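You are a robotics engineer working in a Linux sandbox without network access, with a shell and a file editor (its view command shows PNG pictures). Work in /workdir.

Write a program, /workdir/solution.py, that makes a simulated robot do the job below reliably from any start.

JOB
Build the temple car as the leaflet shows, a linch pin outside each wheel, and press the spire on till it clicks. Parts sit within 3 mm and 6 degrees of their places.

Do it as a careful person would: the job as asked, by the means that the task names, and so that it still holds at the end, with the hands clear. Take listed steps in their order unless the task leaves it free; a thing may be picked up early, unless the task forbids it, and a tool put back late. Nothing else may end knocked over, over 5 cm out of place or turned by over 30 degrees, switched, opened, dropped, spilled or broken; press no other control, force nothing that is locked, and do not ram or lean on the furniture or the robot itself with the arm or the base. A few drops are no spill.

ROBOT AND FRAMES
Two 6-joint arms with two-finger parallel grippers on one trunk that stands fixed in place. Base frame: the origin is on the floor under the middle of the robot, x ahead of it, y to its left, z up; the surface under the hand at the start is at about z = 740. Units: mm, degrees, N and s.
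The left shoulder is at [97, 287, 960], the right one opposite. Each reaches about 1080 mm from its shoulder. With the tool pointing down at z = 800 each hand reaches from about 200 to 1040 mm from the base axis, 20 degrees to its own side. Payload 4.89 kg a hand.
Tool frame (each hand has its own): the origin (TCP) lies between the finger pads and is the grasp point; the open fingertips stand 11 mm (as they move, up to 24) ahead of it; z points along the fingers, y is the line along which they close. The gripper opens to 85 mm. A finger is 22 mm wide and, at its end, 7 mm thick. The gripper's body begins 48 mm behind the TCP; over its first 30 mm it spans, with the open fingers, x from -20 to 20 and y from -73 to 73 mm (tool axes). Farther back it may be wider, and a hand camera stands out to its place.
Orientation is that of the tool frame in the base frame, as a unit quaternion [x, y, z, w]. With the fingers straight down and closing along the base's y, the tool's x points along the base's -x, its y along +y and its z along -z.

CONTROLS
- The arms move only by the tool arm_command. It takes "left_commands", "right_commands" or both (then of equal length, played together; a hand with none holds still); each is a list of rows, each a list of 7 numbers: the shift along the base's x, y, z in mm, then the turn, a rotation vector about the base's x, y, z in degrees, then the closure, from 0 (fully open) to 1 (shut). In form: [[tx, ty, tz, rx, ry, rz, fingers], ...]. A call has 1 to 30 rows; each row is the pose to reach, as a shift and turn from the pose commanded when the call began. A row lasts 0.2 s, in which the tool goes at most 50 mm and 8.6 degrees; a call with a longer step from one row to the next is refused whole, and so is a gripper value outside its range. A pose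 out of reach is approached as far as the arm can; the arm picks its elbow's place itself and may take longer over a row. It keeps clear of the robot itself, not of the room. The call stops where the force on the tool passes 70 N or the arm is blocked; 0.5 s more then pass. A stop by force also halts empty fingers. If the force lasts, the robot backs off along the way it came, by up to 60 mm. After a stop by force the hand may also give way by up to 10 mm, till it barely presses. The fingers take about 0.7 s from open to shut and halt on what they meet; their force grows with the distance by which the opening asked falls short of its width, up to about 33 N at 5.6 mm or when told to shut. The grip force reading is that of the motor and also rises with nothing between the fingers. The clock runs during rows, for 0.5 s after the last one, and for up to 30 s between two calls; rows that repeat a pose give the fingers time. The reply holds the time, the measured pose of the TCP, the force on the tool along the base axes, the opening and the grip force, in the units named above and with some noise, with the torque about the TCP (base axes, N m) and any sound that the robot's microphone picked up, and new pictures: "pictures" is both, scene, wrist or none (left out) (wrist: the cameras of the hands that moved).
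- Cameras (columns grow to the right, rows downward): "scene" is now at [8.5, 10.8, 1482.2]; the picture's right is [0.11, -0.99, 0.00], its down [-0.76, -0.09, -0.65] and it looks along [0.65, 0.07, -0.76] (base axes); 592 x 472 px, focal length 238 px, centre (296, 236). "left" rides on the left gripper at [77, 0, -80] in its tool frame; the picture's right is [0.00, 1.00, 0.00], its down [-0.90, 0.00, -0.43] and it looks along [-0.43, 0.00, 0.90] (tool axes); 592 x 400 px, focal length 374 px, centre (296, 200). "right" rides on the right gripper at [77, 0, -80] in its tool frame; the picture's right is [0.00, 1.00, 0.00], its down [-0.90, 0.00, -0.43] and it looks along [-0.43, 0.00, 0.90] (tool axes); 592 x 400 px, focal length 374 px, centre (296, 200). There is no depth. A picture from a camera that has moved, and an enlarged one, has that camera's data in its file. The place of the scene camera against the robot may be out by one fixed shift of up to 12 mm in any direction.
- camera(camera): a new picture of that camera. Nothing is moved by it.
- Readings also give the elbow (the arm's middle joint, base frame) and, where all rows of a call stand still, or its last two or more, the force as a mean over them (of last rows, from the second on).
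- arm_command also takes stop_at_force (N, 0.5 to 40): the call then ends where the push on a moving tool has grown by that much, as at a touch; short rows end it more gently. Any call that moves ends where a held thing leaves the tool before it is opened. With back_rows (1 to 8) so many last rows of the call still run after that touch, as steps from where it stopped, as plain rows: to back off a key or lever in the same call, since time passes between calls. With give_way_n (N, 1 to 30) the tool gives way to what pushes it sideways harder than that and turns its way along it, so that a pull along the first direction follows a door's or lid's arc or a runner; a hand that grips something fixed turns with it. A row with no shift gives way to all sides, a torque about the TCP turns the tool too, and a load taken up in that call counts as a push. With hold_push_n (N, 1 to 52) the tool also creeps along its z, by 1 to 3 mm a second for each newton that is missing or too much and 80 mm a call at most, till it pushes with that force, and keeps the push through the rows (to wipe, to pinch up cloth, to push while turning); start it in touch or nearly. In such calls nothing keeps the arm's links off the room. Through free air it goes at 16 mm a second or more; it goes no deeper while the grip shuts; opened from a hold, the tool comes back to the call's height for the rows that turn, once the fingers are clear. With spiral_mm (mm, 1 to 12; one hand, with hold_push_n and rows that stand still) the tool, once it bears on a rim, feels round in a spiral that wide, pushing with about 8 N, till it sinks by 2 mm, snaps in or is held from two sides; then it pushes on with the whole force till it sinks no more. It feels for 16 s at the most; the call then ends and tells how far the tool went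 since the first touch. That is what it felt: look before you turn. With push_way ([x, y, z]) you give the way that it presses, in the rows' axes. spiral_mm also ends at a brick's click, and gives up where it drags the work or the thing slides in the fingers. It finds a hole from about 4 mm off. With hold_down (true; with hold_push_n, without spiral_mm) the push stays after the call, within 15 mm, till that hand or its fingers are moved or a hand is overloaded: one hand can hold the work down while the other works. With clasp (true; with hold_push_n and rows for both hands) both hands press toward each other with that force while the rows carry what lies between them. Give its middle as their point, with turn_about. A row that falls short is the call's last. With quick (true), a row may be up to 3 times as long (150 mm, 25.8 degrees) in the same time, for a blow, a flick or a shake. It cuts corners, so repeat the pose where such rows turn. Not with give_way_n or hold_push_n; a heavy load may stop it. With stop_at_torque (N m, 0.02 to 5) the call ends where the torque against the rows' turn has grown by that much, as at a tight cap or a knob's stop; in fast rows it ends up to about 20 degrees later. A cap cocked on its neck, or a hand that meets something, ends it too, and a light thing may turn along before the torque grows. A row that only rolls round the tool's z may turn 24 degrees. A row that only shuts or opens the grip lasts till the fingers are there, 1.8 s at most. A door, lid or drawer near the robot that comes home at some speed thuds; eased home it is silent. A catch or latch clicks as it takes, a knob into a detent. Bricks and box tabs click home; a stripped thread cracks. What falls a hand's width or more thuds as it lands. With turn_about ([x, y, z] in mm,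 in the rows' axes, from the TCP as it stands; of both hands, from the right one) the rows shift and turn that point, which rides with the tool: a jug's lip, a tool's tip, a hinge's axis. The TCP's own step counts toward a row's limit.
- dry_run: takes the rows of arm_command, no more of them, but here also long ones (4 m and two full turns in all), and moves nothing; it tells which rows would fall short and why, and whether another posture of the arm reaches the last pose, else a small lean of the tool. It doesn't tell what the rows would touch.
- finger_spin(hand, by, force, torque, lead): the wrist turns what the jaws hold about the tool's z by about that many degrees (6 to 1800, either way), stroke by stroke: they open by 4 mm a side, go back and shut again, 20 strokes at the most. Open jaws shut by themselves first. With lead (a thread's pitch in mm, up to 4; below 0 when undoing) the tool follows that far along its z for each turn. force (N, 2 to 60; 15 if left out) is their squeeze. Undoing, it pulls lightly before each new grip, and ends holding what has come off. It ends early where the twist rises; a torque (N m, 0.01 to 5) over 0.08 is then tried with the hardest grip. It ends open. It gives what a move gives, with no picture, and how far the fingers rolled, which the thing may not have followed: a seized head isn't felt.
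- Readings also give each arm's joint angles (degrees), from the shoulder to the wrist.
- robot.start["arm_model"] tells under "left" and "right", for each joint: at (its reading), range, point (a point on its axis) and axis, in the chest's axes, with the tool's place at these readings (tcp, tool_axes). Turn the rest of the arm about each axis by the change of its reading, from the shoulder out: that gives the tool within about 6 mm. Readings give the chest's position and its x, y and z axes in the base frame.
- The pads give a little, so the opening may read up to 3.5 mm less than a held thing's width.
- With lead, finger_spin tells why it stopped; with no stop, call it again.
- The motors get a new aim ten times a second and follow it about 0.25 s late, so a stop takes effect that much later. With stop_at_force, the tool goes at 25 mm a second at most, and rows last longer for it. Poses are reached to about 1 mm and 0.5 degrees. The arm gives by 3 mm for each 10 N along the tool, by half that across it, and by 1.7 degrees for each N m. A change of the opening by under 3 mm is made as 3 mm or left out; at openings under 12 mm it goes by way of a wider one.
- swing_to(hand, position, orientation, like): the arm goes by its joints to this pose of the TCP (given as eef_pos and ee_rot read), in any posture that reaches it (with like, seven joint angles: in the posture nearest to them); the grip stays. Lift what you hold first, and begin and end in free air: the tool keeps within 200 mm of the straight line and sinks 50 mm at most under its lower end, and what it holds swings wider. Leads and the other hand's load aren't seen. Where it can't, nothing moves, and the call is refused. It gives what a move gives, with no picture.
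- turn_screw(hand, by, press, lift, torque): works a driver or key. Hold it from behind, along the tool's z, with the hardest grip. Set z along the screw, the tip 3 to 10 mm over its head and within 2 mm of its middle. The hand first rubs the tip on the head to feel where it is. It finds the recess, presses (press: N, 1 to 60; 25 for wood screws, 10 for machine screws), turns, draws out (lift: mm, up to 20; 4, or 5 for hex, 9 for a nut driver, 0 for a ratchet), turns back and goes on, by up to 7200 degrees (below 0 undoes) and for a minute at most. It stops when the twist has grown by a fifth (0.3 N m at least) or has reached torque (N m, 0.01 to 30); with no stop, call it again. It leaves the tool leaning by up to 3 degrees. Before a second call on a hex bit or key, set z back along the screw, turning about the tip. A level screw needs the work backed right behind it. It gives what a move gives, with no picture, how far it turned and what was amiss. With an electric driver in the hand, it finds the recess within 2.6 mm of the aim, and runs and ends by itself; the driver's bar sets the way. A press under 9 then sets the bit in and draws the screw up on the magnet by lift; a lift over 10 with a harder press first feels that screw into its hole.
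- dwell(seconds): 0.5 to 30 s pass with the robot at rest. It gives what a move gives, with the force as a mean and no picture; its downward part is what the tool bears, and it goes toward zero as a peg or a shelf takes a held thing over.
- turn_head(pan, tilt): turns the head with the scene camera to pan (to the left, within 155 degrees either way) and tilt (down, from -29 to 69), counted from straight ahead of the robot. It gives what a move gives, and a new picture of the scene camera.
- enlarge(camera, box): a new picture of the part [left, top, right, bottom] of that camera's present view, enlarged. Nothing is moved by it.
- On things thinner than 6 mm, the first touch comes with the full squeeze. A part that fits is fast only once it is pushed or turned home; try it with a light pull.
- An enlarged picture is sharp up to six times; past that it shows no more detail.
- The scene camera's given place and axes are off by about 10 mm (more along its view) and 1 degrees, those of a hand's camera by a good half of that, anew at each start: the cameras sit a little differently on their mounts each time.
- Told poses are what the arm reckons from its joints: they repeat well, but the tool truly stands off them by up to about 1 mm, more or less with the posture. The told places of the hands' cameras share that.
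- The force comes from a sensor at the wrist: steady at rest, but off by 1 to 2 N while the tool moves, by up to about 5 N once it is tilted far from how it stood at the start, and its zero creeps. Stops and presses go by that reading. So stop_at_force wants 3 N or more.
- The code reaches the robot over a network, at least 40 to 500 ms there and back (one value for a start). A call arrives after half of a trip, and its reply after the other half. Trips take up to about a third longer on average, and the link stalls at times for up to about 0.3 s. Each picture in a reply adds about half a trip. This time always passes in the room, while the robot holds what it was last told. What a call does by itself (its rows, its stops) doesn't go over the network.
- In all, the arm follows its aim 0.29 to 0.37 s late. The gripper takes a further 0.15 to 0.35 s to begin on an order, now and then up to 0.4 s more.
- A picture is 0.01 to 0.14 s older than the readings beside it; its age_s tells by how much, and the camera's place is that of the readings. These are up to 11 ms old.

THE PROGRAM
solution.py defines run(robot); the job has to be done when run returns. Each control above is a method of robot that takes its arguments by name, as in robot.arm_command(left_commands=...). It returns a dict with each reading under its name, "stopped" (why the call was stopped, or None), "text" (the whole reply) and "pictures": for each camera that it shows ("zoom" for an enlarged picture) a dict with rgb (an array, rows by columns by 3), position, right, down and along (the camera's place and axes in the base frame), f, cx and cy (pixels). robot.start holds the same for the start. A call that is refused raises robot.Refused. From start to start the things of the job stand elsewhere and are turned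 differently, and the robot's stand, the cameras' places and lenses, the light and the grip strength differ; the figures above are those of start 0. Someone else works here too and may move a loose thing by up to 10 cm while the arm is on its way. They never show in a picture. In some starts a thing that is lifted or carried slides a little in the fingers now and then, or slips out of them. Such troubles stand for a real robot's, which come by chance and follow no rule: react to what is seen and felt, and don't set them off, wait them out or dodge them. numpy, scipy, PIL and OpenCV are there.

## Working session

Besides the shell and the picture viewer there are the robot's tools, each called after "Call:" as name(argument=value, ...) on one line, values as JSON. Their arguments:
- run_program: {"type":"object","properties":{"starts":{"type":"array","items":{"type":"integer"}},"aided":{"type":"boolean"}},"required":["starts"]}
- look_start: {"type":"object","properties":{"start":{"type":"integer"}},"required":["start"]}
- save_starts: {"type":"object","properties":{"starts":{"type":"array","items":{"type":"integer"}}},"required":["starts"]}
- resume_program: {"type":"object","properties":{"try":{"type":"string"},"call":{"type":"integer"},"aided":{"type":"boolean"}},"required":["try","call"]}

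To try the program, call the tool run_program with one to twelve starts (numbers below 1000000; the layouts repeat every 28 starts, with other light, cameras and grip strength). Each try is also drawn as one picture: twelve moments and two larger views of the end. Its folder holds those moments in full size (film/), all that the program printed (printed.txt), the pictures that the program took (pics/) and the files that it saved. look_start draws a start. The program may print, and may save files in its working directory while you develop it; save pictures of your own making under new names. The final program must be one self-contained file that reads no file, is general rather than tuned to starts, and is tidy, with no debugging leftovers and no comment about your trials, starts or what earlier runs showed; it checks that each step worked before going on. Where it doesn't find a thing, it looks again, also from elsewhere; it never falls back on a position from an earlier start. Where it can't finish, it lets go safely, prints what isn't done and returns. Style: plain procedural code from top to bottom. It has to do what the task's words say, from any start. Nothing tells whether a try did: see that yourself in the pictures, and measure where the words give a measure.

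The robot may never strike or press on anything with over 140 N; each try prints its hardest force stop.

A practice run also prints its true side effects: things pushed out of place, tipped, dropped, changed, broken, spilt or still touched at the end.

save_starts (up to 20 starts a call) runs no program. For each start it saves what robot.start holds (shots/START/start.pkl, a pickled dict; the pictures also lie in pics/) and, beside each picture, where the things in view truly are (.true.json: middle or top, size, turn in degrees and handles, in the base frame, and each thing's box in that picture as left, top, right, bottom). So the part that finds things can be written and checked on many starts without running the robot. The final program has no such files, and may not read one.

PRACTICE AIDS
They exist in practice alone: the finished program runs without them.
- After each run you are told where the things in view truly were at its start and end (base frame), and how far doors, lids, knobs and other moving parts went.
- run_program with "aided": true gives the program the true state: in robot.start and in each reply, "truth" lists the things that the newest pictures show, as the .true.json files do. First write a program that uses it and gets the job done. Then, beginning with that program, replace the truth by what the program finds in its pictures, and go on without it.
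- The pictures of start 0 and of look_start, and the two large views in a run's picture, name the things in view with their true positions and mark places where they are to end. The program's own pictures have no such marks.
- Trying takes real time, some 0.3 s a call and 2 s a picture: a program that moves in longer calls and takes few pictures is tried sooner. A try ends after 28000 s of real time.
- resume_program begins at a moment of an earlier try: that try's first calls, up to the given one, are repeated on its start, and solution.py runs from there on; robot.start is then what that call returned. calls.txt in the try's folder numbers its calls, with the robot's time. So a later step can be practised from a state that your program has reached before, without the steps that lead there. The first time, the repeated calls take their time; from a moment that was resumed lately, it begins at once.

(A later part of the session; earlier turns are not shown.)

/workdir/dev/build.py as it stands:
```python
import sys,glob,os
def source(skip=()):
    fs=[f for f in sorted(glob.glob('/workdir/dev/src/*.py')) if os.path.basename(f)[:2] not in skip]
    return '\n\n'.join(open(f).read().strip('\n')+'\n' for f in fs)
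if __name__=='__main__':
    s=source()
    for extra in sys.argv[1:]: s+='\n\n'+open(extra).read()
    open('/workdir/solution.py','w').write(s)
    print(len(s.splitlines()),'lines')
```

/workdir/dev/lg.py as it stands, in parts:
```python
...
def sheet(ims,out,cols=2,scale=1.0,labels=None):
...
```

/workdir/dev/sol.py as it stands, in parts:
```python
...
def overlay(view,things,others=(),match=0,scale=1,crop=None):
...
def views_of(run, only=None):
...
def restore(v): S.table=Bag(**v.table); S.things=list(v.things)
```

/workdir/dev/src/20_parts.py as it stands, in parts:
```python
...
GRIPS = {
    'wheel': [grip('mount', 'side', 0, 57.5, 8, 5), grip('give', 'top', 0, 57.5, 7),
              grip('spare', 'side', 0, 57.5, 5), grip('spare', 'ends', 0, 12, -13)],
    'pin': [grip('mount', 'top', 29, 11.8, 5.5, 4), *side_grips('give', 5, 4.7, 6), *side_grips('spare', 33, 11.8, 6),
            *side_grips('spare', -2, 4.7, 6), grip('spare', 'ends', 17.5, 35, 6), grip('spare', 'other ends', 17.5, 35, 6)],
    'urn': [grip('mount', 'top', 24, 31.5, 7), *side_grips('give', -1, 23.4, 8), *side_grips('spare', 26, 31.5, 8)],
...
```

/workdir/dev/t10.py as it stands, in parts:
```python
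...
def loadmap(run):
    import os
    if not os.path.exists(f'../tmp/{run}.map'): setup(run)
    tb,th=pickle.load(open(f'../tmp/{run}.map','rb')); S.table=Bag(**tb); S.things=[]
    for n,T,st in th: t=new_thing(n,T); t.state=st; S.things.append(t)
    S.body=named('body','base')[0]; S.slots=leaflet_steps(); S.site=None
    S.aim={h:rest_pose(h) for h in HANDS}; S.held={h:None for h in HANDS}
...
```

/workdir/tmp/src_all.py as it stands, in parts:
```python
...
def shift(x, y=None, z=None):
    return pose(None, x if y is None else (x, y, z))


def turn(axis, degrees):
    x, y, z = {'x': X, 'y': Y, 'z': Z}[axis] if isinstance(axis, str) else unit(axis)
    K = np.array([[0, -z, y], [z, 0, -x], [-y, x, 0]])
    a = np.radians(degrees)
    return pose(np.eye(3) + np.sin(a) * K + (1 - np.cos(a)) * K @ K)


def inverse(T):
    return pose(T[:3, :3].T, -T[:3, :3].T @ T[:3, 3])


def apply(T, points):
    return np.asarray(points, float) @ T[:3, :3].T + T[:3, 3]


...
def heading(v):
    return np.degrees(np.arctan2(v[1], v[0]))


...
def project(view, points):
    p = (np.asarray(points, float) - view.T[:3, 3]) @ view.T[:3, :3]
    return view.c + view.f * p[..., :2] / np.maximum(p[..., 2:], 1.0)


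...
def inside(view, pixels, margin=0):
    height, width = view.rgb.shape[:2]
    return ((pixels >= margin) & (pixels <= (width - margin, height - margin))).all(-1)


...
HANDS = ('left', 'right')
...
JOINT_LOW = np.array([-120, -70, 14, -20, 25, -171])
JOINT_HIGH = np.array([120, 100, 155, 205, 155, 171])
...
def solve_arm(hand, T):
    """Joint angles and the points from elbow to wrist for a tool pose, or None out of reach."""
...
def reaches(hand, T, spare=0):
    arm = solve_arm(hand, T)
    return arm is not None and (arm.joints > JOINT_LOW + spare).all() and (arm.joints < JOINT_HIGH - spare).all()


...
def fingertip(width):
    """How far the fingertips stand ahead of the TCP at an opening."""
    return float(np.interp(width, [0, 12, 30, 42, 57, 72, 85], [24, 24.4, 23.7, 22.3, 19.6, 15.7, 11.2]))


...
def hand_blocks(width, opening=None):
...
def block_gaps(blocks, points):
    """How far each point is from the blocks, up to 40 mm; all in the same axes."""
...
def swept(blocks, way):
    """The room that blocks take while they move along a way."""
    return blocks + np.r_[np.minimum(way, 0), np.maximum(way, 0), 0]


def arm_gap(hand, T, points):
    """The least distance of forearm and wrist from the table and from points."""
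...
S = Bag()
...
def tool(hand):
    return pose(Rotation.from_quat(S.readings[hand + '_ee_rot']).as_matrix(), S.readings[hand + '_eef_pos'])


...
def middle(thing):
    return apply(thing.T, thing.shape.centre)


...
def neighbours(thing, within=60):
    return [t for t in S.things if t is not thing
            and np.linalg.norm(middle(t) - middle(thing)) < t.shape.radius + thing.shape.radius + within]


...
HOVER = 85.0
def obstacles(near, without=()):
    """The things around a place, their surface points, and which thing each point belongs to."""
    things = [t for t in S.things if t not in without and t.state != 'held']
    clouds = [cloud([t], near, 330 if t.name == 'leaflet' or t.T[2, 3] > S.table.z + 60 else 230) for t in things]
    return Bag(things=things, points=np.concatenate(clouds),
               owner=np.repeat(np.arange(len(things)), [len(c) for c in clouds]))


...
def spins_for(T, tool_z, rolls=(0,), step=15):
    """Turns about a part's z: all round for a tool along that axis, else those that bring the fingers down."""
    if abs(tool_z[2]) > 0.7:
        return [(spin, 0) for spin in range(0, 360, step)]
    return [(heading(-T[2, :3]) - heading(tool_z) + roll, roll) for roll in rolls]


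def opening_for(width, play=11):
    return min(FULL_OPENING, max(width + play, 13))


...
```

Call:
run_program(starts=[0,1,8], aided=true)

```text
start 0: the program ran to its end; ended at 494 s after 206 calls; force stops 0; side effects: tc wheel1 is still touched; picture: runs/009_start0/film.png
truly, at the start (base frame, mm): car body middle [580.0, 43.0, 779.0], turned -176.0 degrees; car wheel middle [802.0, 184.0, 768.0], turned -12.0 degrees; linch pin middle [761.0, 5.0, 746.0], turned 79.0 degrees; car pillar middle [530.0, 280.0, 787.0], turned -90.0 degrees; car wheel middle [524.0, 353.0, 768.0], turned 70.0 degrees; linch pin middle [690.0, 182.0, 746.0], turned 90.0 degrees; car pillar middle [590.0, 280.0, 787.0], turned -90.0 degrees; car wheel middle [713.0, -99.0, 768.0], turned 6.0 degrees; linch pin middle [737.0, 74.0, 746.0], turned -85.0 degrees; car pillar middle [530.0, -280.0, 787.0], turned -90.0 degrees; car wheel middle [683.0, -389.0, 768.0], turned -53.0 degrees; linch pin middle [768.0, -247.0, 746.0], turned -3.0 degrees; car pillar middle [590.0, -280.0, 787.0], turned -90.0 degrees; little brass urn middle [663.0, -175.0, 765.0], turned 16.0 degrees; car canopy middle [832.0, 407.0, 795.0], turned -59.0 degrees; green roof tier middle [806.0, -343.0, 752.0], turned 169.0 degrees
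truly, at the end (base frame, mm): car body middle [638.0, 42.0, 779.0], turned -176.0 degrees; car wheel middle [620.0, -120.0, 768.0], turned -56.0 degrees; car pillar middle [530.0, 280.0, 787.0], turned -90.0 degrees; car wheel middle [435.0, 560.0, 997.0], turned 0.0 degrees; car pillar middle [590.0, 280.0, 787.0], turned -90.0 degrees; car wheel middle [720.0, -121.0, 768.0], turned -26.0 degrees; car pillar middle [530.0, -280.0, 787.0], turned -90.0 degrees; car wheel middle [840.0, -181.0, 768.0], turned 4.0 degrees; linch pin middle [768.0, -247.0, 746.0], turned -3.0 degrees; car pillar middle [590.0, -280.0, 787.0], turned -90.0 degrees; little brass urn middle [663.0, -175.0, 765.0], turned 16.0 degrees; car canopy middle [832.0, 407.0, 795.0], turned -59.0 degrees; green roof tier middle [806.0, -343.0, 752.0], turned 169.0 degrees; red roof tier middle [678.0, 345.0, 752.0], turned -88.0 degrees; yellow roof tier middle [532.0, -126.0, 752.0], turned 84.0 degrees; brass spire middle [517.0, -326.0, 752.0], turned -8.0 degrees
not mounted: ['wheel', 'wheel', 'wheel', 'wheel', 'pin', 'pin', 'pin', 'pin', 'urn', 'pillar', 'pillar', 'pillar', 'pillar', 'canopy', 'green tier', 'red tier', 'yellow tier', 'spire'] clicked False

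start 1: the program ran to its end; ended at 177 s after 80 calls; force stops 0; side effects: tc pin0 is still touched; picture: runs/009_start1/film.png
truly, at the start (base frame, mm): car body middle [669.0, 11.0, 779.0], turned -92.0 degrees; car wheel middle [656.0, 377.0, 768.0], turned -11.0 degrees; linch pin middle [631.0, -108.0, 746.0], turned 111.0 degrees; car pillar middle [530.0, 280.0, 787.0], turned -90.0 degrees; car wheel middle [696.0, 188.0, 768.0], turned -80.0 degrees; linch pin middle [493.0, 135.0, 746.0], turned -72.0 degrees; car pillar middle [590.0, 280.0, 787.0], turned -90.0 degrees; car wheel middle [539.0, -131.0, 768.0], turned -118.0 degrees; linch pin middle [650.0, -284.0, 746.0], turned -43.0 degrees; car pillar middle [530.0, -280.0, 787.0], turned -90.0 degrees; car wheel middle [489.0, 55.0, 768.0], turned 13.0 degrees; linch pin middle [824.0, 4.0, 746.0], turned -28.0 degrees; car pillar middle [590.0, -280.0, 787.0], turned -90.0 degrees; little brass urn middle [818.0, 171.0, 765.0], turned -13.0 degrees; car canopy middle [802.0, 410.0, 795.0], turned -88.0 degrees; green roof tier middle [611.0, -427.0, 752.0], turned -105.0 degrees
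truly, at the end (base frame, mm): car body middle [669.0, 11.0, 779.0], turned -92.0 degrees; car wheel middle [656.0, 377.0, 768.0], turned -11.0 degrees; linch pin middle [442.0, -559.0, 990.0], turned 90.0 degrees; car pillar middle [530.0, 280.0, 787.0], turned -90.0 degrees; car wheel middle [696.0, 188.0, 768.0], turned -80.0 degrees; linch pin middle [493.0, 135.0, 746.0], turned -72.0 degrees; car pillar middle [590.0, 280.0, 787.0], turned -90.0 degrees; car wheel middle [539.0, -131.0, 768.0], turned -118.0 degrees; linch pin middle [650.0, -284.0, 746.0], turned -43.0 degrees; car pillar middle [530.0, -280.0, 787.0], turned -90.0 degrees; car wheel middle [489.0, 55.0, 768.0], turned 13.0 degrees; car pillar middle [590.0, -280.0, 787.0], turned -90.0 degrees; little brass urn middle [818.0, 171.0, 765.0], turned -13.0 degrees; car canopy middle [802.0, 410.0, 795.0], turned -88.0 degrees; green roof tier middle [611.0, -427.0, 752.0], turned -105.0 degrees; red roof tier middle [554.0, 479.0, 752.0], turned -18.0 degrees
not mounted: ['wheel', 'wheel', 'wheel', 'wheel', 'pin', 'pin', 'pin', 'pin', 'urn', 'pillar', 'pillar', 'pillar', 'pillar', 'canopy', 'green tier', 'red tier', 'yellow tier', 'spire'] clicked False

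start 8: the program ran to its end; ended at 422 s after 168 calls; force stops 0; side effects: tc wheel3 is still touched; picture: runs/009_start8/film.png
truly, at the start (base frame, mm): car body middle [780.0, -57.0, 779.0], turned -92.0 degrees; car wheel middle [667.0, 154.0, 768.0], turned -166.0 degrees; linch pin middle [736.0, 348.0, 746.0], turned 94.0 degrees; car pillar middle [630.0, 230.0, 787.0], turned -90.0 degrees; car wheel middle [882.0, 93.0, 768.0], turned -119.0 degrees; linch pin middle [653.0, 36.0, 746.0], turned -67.0 degrees; car pillar middle [690.0, 230.0, 787.0], turned -90.0 degrees; car wheel middle [695.0, -386.0, 768.0], turned 139.0 degrees; linch pin middle [739.0, 98.0, 746.0], turned 173.0 degrees; car pillar middle [630.0, -330.0, 787.0], turned -90.0 degrees; car wheel middle [720.0, -205.0, 768.0], turned 25.0 degrees; linch pin middle [902.0, -143.0, 746.0], turned 13.0 degrees; car pillar middle [690.0, -330.0, 787.0], turned -90.0 degrees; little brass urn middle [655.0, -44.0, 765.0], turned 9.0 degrees; car canopy middle [843.0, 306.0, 795.0], turned 175.0 degrees; green roof tier middle [883.0, -437.0, 752.0], turned 87.0 degrees
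truly, at the end (base frame, mm): car body middle [724.0, -60.0, 779.0], turned -103.0 degrees; car wheel middle [940.0, -340.0, 768.0], turned 46.0 degrees; car pillar middle [630.0, 230.0, 787.0], turned -90.0 degrees; car wheel middle [882.0, 93.0, 768.0], turned -119.0 degrees; linch pin middle [653.0, 36.0, 746.0], turned -67.0 degrees; car pillar middle [690.0, 230.0, 787.0], turned -90.0 degrees; car wheel middle [700.0, -420.0, 768.0], turned 47.0 degrees; linch pin middle [739.0, 98.0, 746.0], turned 173.0 degrees; car pillar middle [630.0, -330.0, 787.0], turned -90.0 degrees; car wheel middle [435.0, -560.0, 998.0], turned 0.0 degrees; car pillar middle [690.0, -330.0, 787.0], turned -90.0 degrees; little brass urn middle [721.0, 440.0, 765.0], turned 40.0 degrees; car canopy middle [843.0, 306.0, 795.0], turned 175.0 degrees; green roof tier middle [883.0, -437.0, 752.0], turned 87.0 degrees; red roof tier middle [632.0, 364.0, 752.0], turned 100.0 degrees; yellow roof tier middle [783.0, -316.0, 752.0], turned 84.0 degrees
not mounted: ['wheel', 'wheel', 'wheel', 'wheel', 'pin', 'pin', 'pin', 'pin', 'urn', 'pillar', 'pillar', 'pillar', 'pillar', 'canopy', 'green tier', 'red tier', 'yellow tier', 'spire'] clicked False
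```

```bash
cd /workdir/runs; grep -v -e ' score ' -e ' -> ' 009_start1/log.txt | cut -c1-200 | tail -60
```

```text
  canopy [803. 411. 795.] tilt 0 0.96 
  green tier [ 611. -427.  752.] tilt 0 0.95 
  wheel [697. 188. 769.] tilt 90 0.88 
  pillar rack [ 561. -280.  746.] tilt 0 0.89 
  pillar rack [560. 280. 746.] tilt 0 0.88 
  red tier [554. 479. 752.] tilt 0 0.86 
  pin rack [750. 205. 750.] tilt 0 0.91 
  pin rack [ 750. -205.  750.] tilt 0 0.86 
  wheel [ 540. -131.  769.] tilt 90 0.88 
  yellow tier [ 848. -366.  752.] tilt 0 0.89 
  wheel [656. 377. 769.] tilt 90 0.74 
  urn [819. 171. 765.] tilt 0 0.93 
  wheel [490.  55. 769.] tilt 90 0.86 
  wheel rack [ 536. -199.  744.] tilt 0 0.81 
  wheel rack [537. 199. 744.] tilt 0 0.74 
  wheel rack [ 636. -199.  744.] tilt 0 0.80 
  spire [ 697. -151.  753.] tilt 85 0.78 
  wheel rack [636. 199. 744.] tilt 0 0.68 
  pillar [ 530. -280.  787.] tilt 0 0.87 
  pillar [ 591. -280.  787.] tilt 0 0.90 
  pillar [530. 280. 787.] tilt 0 0.91 
  pillar [590. 280. 787.] tilt 0 0.92 
  pin [ 631. -108.  746.] tilt 90 0.99 
  pin [825.   5. 746.] tilt 90 0.99 
  pin [ 650. -284.  746.] tilt 90 0.96 
  pin [494. 135. 746.] tilt 90 1.00
 105.0 c47 v22 site [0. 0. 0.] 0.0 1.0 ['pin']
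 105.0 c47 v22 move aside pin [ 631. -108.  746.] 2
 130.3 c50 v23 confirm wheel rack [ 636.  -200.4  743.7] moved [-0.5 -1.1 -0. ] agree 0.71 share 0.42 104
 130.3 c50 v23 confirm spire [ 696.6 -151.4  752.7] moved [-0.6 -0.2 -0. ] agree 0.92 share 0.98 101
 130.3 c50 v23 confirm pin [ 630.9 -107.8  745.6] moved [-0.5  0.1 -0. ] agree 0.9 share 0.99 98
 130.3 c50 v23 pick right pin [ 630.9 -107.8  745.6] give gap 6.83 open 15.7 yaw -158.69 slant 0.0
 139.3 c54 v24 load pin share 0.53 19 moved [0.52 0.15 0.25] [ 0.    0.09 -0.18] w 4.8
 139.3 c55 v25 load pin share 0.63 19 moved [ 0.57 -0.03  0.18] [-0.    0.63  0.27] w 4.8
 139.3 c55 v25 TROUBLE the pin is not seen in the fingers
 143.0 c56 v25 put down pin [ 720.  -320.   739.7]
 145.5 c58 v26 load pin share 0.63 19 moved [ 0.49 -0.01  0.09] [-0.   -0.29  0.11] w 4.8
 145.5 c59 v27 load pin share 0.58 19 moved [ 0.95 -0.07 -0.43] [0.   0.45 0.46] w 4.8
 145.5 c59 v27 TROUBLE the pin is not seen in the fingers
 149.2 c60 v27 put down pin [ 720.  -320.   739.7]
 150.9 c62 v28 load pin share 0.61 18 moved [ 0.65  0.04 -0.09] [-0.   -0.18  0.06] w 4.8
 150.9 c63 v29 load pin share 0.58 19 moved [ 0.33 -0.03  0.31] [-0.   -0.45  0.3 ] w 4.8
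 150.9 c63 v29 TROUBLE the pin is not seen in the fingers
 154.6 c64 v29 put down pin [ 720.  -320.   739.7]
 156.3 c66 v30 load pin share 0.47 19 moved [ 0.62  0.05 -0.06] [-0.   -0.18  0.26] w 4.8
 156.3 c67 v31 load pin share 0.53 19 moved [ 0.66 -0.07 -0.06] [0.   0.08 0.48] w 4.8
 156.3 c67 v31 TROUBLE the pin is not seen in the fingers
 160.0 c68 v31 put down pin [ 720.  -320.   739.7]
 161.7 c70 v32 load pin share 0.5 18 moved [ 0.71  0.01 -0.15] [ 0.   -0.21 -0.03] w 4.8
 161.7 c71 v33 load pin share 0.63 19 moved [ 0.72 -0.02 -0.16] [0.   0.23 0.55] w 4.8
 161.7 c71 v33 TROUBLE the pin is not seen in the fingers
 165.4 c72 v33 put down pin [ 720.  -320.   739.7]
 167.0 c74 v34 load pin share 0.53 19 moved [ 0.65  0.05 -0.1 ] [-0.   -0.16  0.17] w 4.8
 167.0 c75 v35 load pin share 0.63 19 moved [ 0.11 -0.06  0.58] [-0.   -0.49  0.66] w 4.8
 167.0 c75 v35 TROUBLE the pin is not seen in the fingers
 170.8 c76 v35 put down pin [ 720.  -320.   739.7]
 172.4 c78 v36 load pin share 0.72 18 moved [0.46 0.01 0.09] [-0.   -0.27 -0.06] w 4.8
 172.4 c79 v37 load pin share 0.58 19 moved [ 1.06 -0.06 -0.56] [0.   0.58 0.43] w 4.8
 172.4 c79 v37 TROUBLE the pin is not seen in the fingers
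 176.4 c80 v37 end 197.46
```

```bash
cd /workdir/runs; grep -v -e ' score ' -e ' -> ' -e confirm -e '^  ' -e ' cal ' 009_start0/log.txt | cut -c1-200 | tail -90
```

```text
 104.1 c47 v22 leaflet [876. 122. 740.] -7.5 18.9
 104.1 c47 v22 survey 
 104.1 c47 v22 site [60.  0.  0.] 0.0 3.9 ['pin', 'pin']
 104.1 c47 v22 move aside pin [762.   5. 746.] 2
 131.3 c50 v23 pick left pin [761.4   5.  746. ] give gap 23.1 open 15.7 yaw 169.35 slant 0.0
 140.3 c54 v24 load pin share 0.69 32 moved [-1.25  0.52  0.45] [ 0.   -0.08  0.65] w 4.8
 140.3 c54 v24 put down pin [800.    20.   740.15]
 142.2 c56 v25 load pin share 0.58 31 moved [ 0.47  0.02 -0.93] [ 0.   -0.89 -0.37] w 4.8
 145.3 c58 v25    stop: stopped in row 4 (left hand): the force on the tool changed by as much as was asked; the c {'left': [0.2, 0.1, 0.8]}
 150.5 c60 v25 site [60.  0.  0.] 0.0 -4.0 ['pin']
 150.5 c60 v25 move aside pin [737.  75. 746.] 2
 152.9 c62 v26 pick left pin [737.5  74.8 746. ] give gap 35.86 open 15.7 yaw -174.82 slant 0.0
 162.0 c66 v27 load pin share 0.95 76 moved [-0.07  0.36 -0.47] [ 0.   -0.16 -0.49] w 4.8
 162.0 c66 v27 put down pin [820.   280.   740.15]
 166.8 c68 v28 load pin share 0.93 75 moved [-0.05  0.12  0.05] [ 0.   -0.4  -0.64] w 4.8
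 174.9 c72 v28 site [60.  0.  0.] 0.0 -5.0 []
 197.0 c83 v31 slid True False [-2.04  0.22 -0.15] 0.36
 197.0 c83 v31 site [0. 0. 0.] 0.0 0.0 []
 197.0 c83 v31 == step wheel
 201.3 c85 v32 pick left wheel [801.6 185.2 769.1] mount gap 20.01 open 68.5 yaw 168.5 slant 0.0
 210.9 c89 v33 load wheel share 0.89 314 moved [-0.33  0.32  0.13] [-0.    0.13 -0.03] w 56.8
 214.3 c91 v34 car 0.99 477 moved [-0.13 -0.23  0.12] -0.06
 214.3 c91 v34 mount left wheel 2 gap 2.39 yaw -175.87
 214.3 c91 v34 TROUBLE no clear way for the left hand
 220.3 c92 v34 put down wheel [800.   100.   740.15]
 222.6 c94 v35 load wheel share 0.85 312 moved [ 0.01 -0.01 -0.01] [-0.   -0.   -0.03] w 56.8
 231.2 c98 v35 == step wheel
 236.8 c100 v36 pick left wheel [524.1 353.4 769.1] mount gap 16.42 open 68.5 yaw -110.23 slant 0.0
 246.7 c104 v37 load wheel share 0.89 313 moved [0.17 0.31 0.22] [-0.   -0.01 -0.25] w 56.8
 253.2 c106 v38 car 0.99 475 moved [ 0.02  0.14 -0.12] 0.01
 253.2 c106 v38 mount left wheel 2 gap 1.67 yaw -176.08
 253.2 c106 v38 TROUBLE no clear way for the left hand
 259.2 c107 v38 put down wheel [580.   400.   740.15]
 264.0 c109 v39 load wheel share 0.89 313 moved [ 0.08  0.   -0.03] [-0.   -0.09 -0.02] w 56.8
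 272.5 c113 v39 == step wheel
 279.3 c116 v40 pick right wheel [ 683.1 -388.6  769.2] mount gap 40.0 open 68.5 yaw 126.84 slant 0.0
 288.9 c120 v41 load wheel share 0.87 307 moved [0.5  0.18 0.07] [-0.    0.22  0.04] w 56.8
 293.3 c122 v42 car 0.98 464 moved [-0.05 -0.57  0.14] 0.02
 293.3 c122 v42 mount right wheel 2 gap 1.59 yaw -175.76
 293.3 c122 v42 TROUBLE no clear way for the right hand
 299.1 c123 v42 put down wheel [ 840.   -180.    740.15]
 302.0 c125 v43 load wheel share 0.88 307 moved [-0.    0.04 -0.02] [-0.   -0.04  0.02] w 56.8
 305.0 c127 v43    stop: stopped in row 4 (right hand): the force on the tool changed by as much as was asked; the  {'right': [0.2, 0.2, 0.5]}
 311.0 c129 v43 == step wheel
 313.8 c131 v44 pick right wheel [ 840.  -180.8  769.2] mount gap 40.0 open 68.5 yaw -175.72 slant 0.0
 323.8 c135 v45 load wheel share 0.88 308 moved [ 0.29  0.21 -0.67] [-0.   -0.08  0.08] w 56.8
 327.4 c137 v46 car 0.99 460 moved [-0.1  -0.09  0.19] -0.01
 327.4 c137 v46 mount right wheel 3 gap 1.6 yaw -175.73
 327.4 c137 v46 TROUBLE no clear way for the right hand
 333.4 c138 v46 put down wheel [ 840.   -180.    740.15]
 336.2 c140 v47 load wheel share 0.89 307 moved [-0.  0.  0.] [-0.    0.01 -0.02] w 56.8
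 344.7 c144 v47 == step wheel
 348.7 c146 v48 pick right wheel [800.4  99.9 769.2] mount gap 31.61 open 68.5 yaw -175.56 slant 0.0
 358.6 c150 v49 load wheel share 0.85 306 moved [ 0.66  0.21 -0.66] [-0.   -0.21 -0.07] w 56.8
 358.6 c150 v49 put down wheel [ 620.   -120.    740.15]
 364.0 c152 v50 load wheel share 0.86 307 moved [-0.02 -0.01  0.06] [-0.    0.1  -0.06] w 56.8
 367.2 c154 v50    stop: stopped in row 4 (right hand): the force on the tool changed by as much as was asked; the  {'right': [0.3, -0.1, 1.1]}
 372.6 c156 v50 == step wheel
 377.2 c158 v51 pick right wheel [712.8 -98.8 769.1] mount gap 6.94 open 68.5 yaw -174.27 slant 12.0
 387.4 c162 v52 load wheel share 0.84 310 moved [ 0.27  0.18 -0.31] [ 0.   -0.02 -0.04] w 58.0
 391.1 c164 v53 car 0.97 465 moved [0.09 0.08 0.11] 0.01
 391.1 c164 v53 mount right wheel 3 gap 1.68 yaw -175.84
 391.1 c164 v53 TROUBLE no clear way for the right hand
 397.3 c165 v53 put down wheel [ 680.   -300.    740.15]
 400.4 c167 v54 load wheel share 0.86 311 moved [-0.08 -0.01  0.1 ] [0.   0.06 0.03] w 58.0
 408.6 c171 v54 == step wheel
 411.4 c173 v55 pick right wheel [ 682.9 -295.5  769.2] mount gap 29.89 open 68.5 yaw 154.05 slant 0.0
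 421.3 c177 v56 load wheel share 0.86 306 moved [ 0.39  0.17 -0.47] [-0.   -0.27  0.19] w 56.8
 421.3 c177 v56 put down wheel [ 720.   -120.    740.15]
 425.3 c179 v57 load wheel share 0.87 306 moved [ 0.03  0.02 -0.03] [ 0.   -0.02 -0.03] w 56.8
 433.8 c183 v57 == step wheel
 441.6 c186 v58 pick left wheel [579.9 399.9 769.2] mount gap 37.3 open 68.5 yaw -145.61 slant 0.0
 451.4 c190 v59 load wheel share 0.88 313 moved [-0.1   0.29  0.26] [-0.   -0.13 -0.06] w 56.8
 457.7 c192 v60 car 1.0 475 moved [-0.05  0.58 -0.01] -0.02
 457.7 c192 v60 mount left wheel 2 gap 1.95 yaw -175.88
 457.7 c192 v60 TROUBLE no clear way for the left hand
 463.7 c193 v60 put down wheel [580.   400.   740.15]
 468.4 c195 v61 load wheel share 0.88 314 moved [-0.01  0.    0.05] [-0.    0.03 -0.01] w 56.8
 477.0 c199 v61 == step wheel
 480.5 c201 v62 pick left wheel [580.  400.  769.2] mount gap 37.15 open 68.5 yaw -145.99 slant 0.0
 490.0 c205 v63 load wheel share 0.88 313 moved [0.25 0.3  0.19] [-0.   -0.16  0.28] w 56.8
 490.0 c205 v63 TROUBLE there is no free place for the wheel
 493.5 c206 v63 end 545.54
```

```bash
cd /workdir/dev; cat > v.py <<'E'
import sys
from sol import *
# v.py run idx[,idx..] [scale] : overlay of the things known at each view
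run=sys.argv[1]; idx=[int(i) for i in sys.argv[2].split(',')]; sc=float(sys.argv[3]) if len(sys.argv)>3 else 1
V=views_of(run,idx); ims=[]
for i in idx:
    v=V[i]; restore(v)
    for t in v.things:
        if t.state=='held' and np.linalg.norm((v.tool@t.hold)[:3,3]-t.T[:3,3])<60: t.T=v.tool@t.hold
    near=[t for t in v.things if t.name!='leaflet' and inside(v,project(v,middle(t)),-150) and (middle(t)-v.T[:3,3])@v.T[:3,2]>30]
    ims.append(overlay(v,near) if '-n' not in sys.argv else v.rgb)
sheet(ims,'/workdir/tmp/v.png',2 if len(ims)<5 else 3,sc,idx)
E
python3 v.py 009_start1 23,24,25; cp ../tmp/v.png ../tmp/v1.png; python3 v.py 009_start0 24,27,33,34
```

```text
(no output)
```

View /workdir/tmp/v1.png

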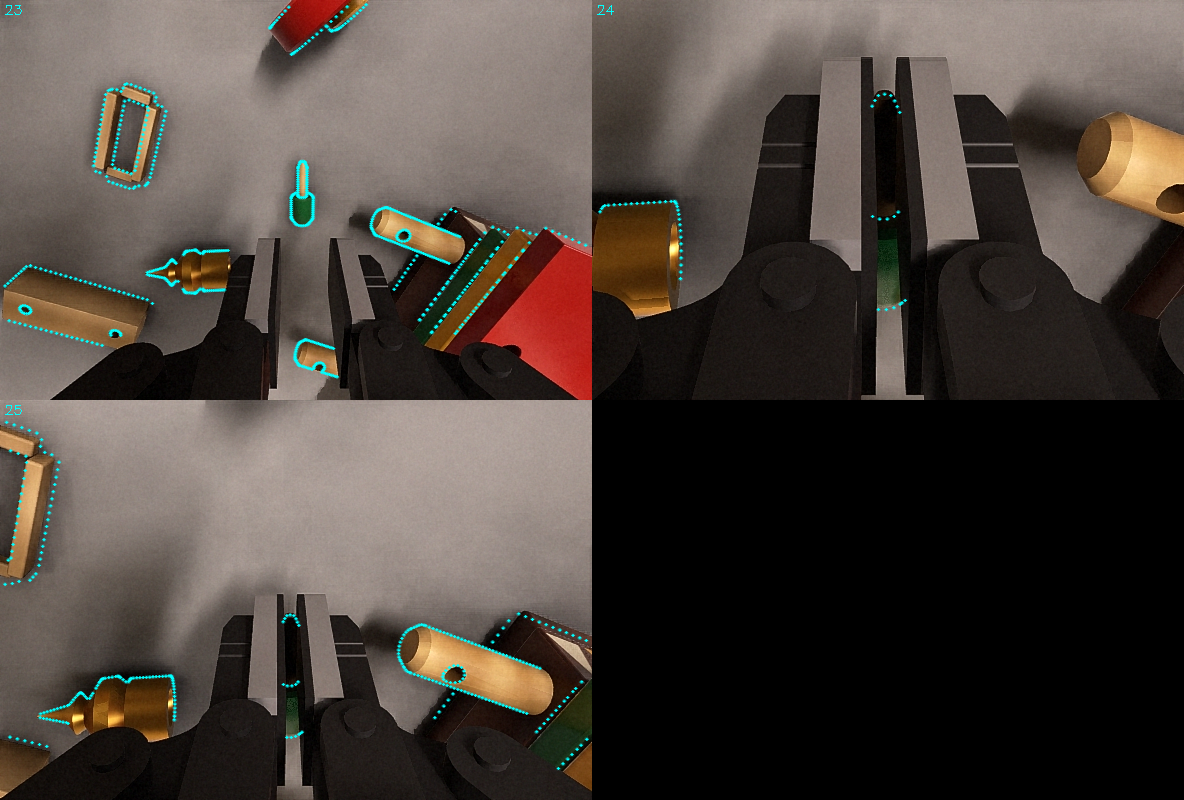

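View /workdir/tmp/v.png

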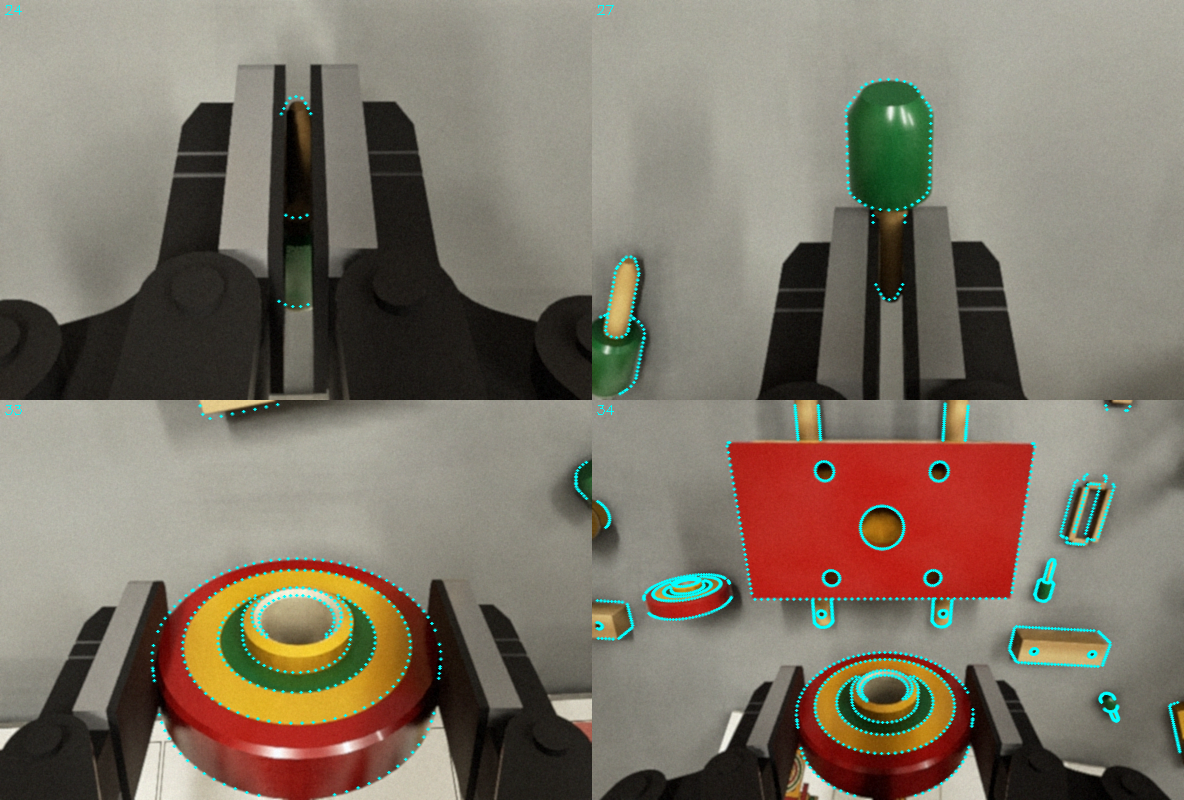

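```bash
cd /workdir/dev; cat > t11.py <<'E'
from t10 import *
import collections
def why(thing,hand,uses):
    around=obstacles(middle(thing),[thing]); out=collections.Counter()
    for T in [thing.T, thing.T @ turn('x', 180)][:1 + (thing.name == 'wheel')]:
        for held in [g for g in GRIPS[thing.name] if g.use in uses]:
            for spin, roll in spins_for(T, held.frame[:3, 2], (0, 12, -12, 25, -25), 15):
                C = T @ turn('z', spin) @ held.frame
                if C[2,2]>-0.8: continue
                P=C@shift(0,0,held.depth-2-fingertip(held.width))
                if not reaches(hand,P): a=solve_arm(hand,P); out['reach',None if a is None else tuple(np.flatnonzero((a.joints<JOINT_LOW)|(a.joints>JOINT_HIGH)))]+=1; continue
                if not reaches(hand,P@shift(0,0,-HOVER)): out['hover reach']+=1; continue
                g=block_gaps(swept(hand_blocks(held.width,opening_for(held.width,7)),-HOVER*Z),apply(inverse(P),around.points))
                w=[around.things[k].name for k in np.unique(around.owner[g<1.5])]
                out[tuple(w),round(arm_gap(hand,P,around.points[::5]))]+=1
    return dict(out)
for run,pl in [('008_start8',(884,93)),('008_start8',(654,36)),('008_start10',(701,-266)),('008_start10',(785,136)),('008_start12',(765,-246)),('008_start12',(785,89)),('008_start6',(987,-7))]:
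    loadmap(run); t=min(S.things,key=lambda t:np.linalg.norm(middle(t)[:2]-pl))
    print(run,t.name,middle(t).round(),round(heading(t.T[:3,2])),[(o.name,(middle(o)-middle(t))[:2].round().tolist()) for o in neighbours(t,15) if o.name!='leaflet'])
    for h in HANDS: print('   ',h,why(t,h,('mount','give')))
E
python3 t11.py
```

```text
008_start8 wheel [884.  93. 769.] 61 [('pin rack', [-34.0, 63.0])]
    left {((), 111): 1, ('reach', None): 4, (('pin rack',), 107): 1, (('pin rack',), 99): 1, ((), 116): 1, (('pin rack',), 110): 1, (('pin rack',), 102): 1}
    right {('reach', None): 9, ('reach', (np.int64(2),)): 1}
008_start8 pin [654.  36. 746.] -156 []
    left {(('body',), 116): 2, ((), 100): 2, (('body',), 132): 2, ((), 80): 2, (('body',), 40): 2}
    right {(('body',), 136): 1, ((), 119): 1, (('body',), 132): 1, ((), 80): 2, (('body',), 40): 1, ('reach', (np.int64(5),)): 4}
008_start10 spire [ 701. -266.  753.] -173 [('pin rack', [48.0, 11.0])]
    left {('reach', None): 6, ('reach', (np.int64(2),)): 2, (('pin rack',), 84): 2}
    right {(('pin rack',), 133): 1, (('pin rack',), 129): 1, (('pin rack',), 124): 2, (('pin rack',), 90): 1, (('pin rack',), 118): 2, ('reach', (np.int64(5),)): 3}
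008_start10 pin [785. 136. 746.] -14 [('pin rack', [-36.0, 18.0])]
    left {('reach', (np.int64(5),)): 4, (('pin rack',), 86): 2, (('pin rack',), 121): 1, (('pin rack',), 126): 1, (('pin rack',), 113): 1, (('body', 'pin rack'), 49): 1}
    right {(('pin rack',), 121): 2, (('pin rack',), 126): 2, ('reach', None): 4, (('body', 'pin rack'), 49): 2}
008_start12 pin [ 765. -246.  746.] 94 [('pin rack', [-14.0, -59.0])]
    left {('reach', None): 8, (('pin rack',), 72): 2}
    right {(('pin rack',), 132): 4, (('pin rack',), 95): 2, (('pin rack',), 53): 2, (('pin rack',), 60): 2}
008_start12 pin [785.  89. 746.] -53 [('pin rack', [-34.0, 16.0])]
    left {(('pin rack',), 81): 2, (('pin rack',), 94): 2, (('leaflet', 'pin rack'), 50): 2, (('wheel', 'pin rack'), 74): 2, (('leaflet', 'pin rack'), 13): 2}
    right {(('pin rack',), 81): 2, (('pin rack',), 109): 2, ('reach', None): 4, (('wheel', 'pin rack'), 62): 2}
008_start6 pin [987.  -7. 745.] -133 []
    left {('reach', None): 10}
    right {('reach', None): 10}
```

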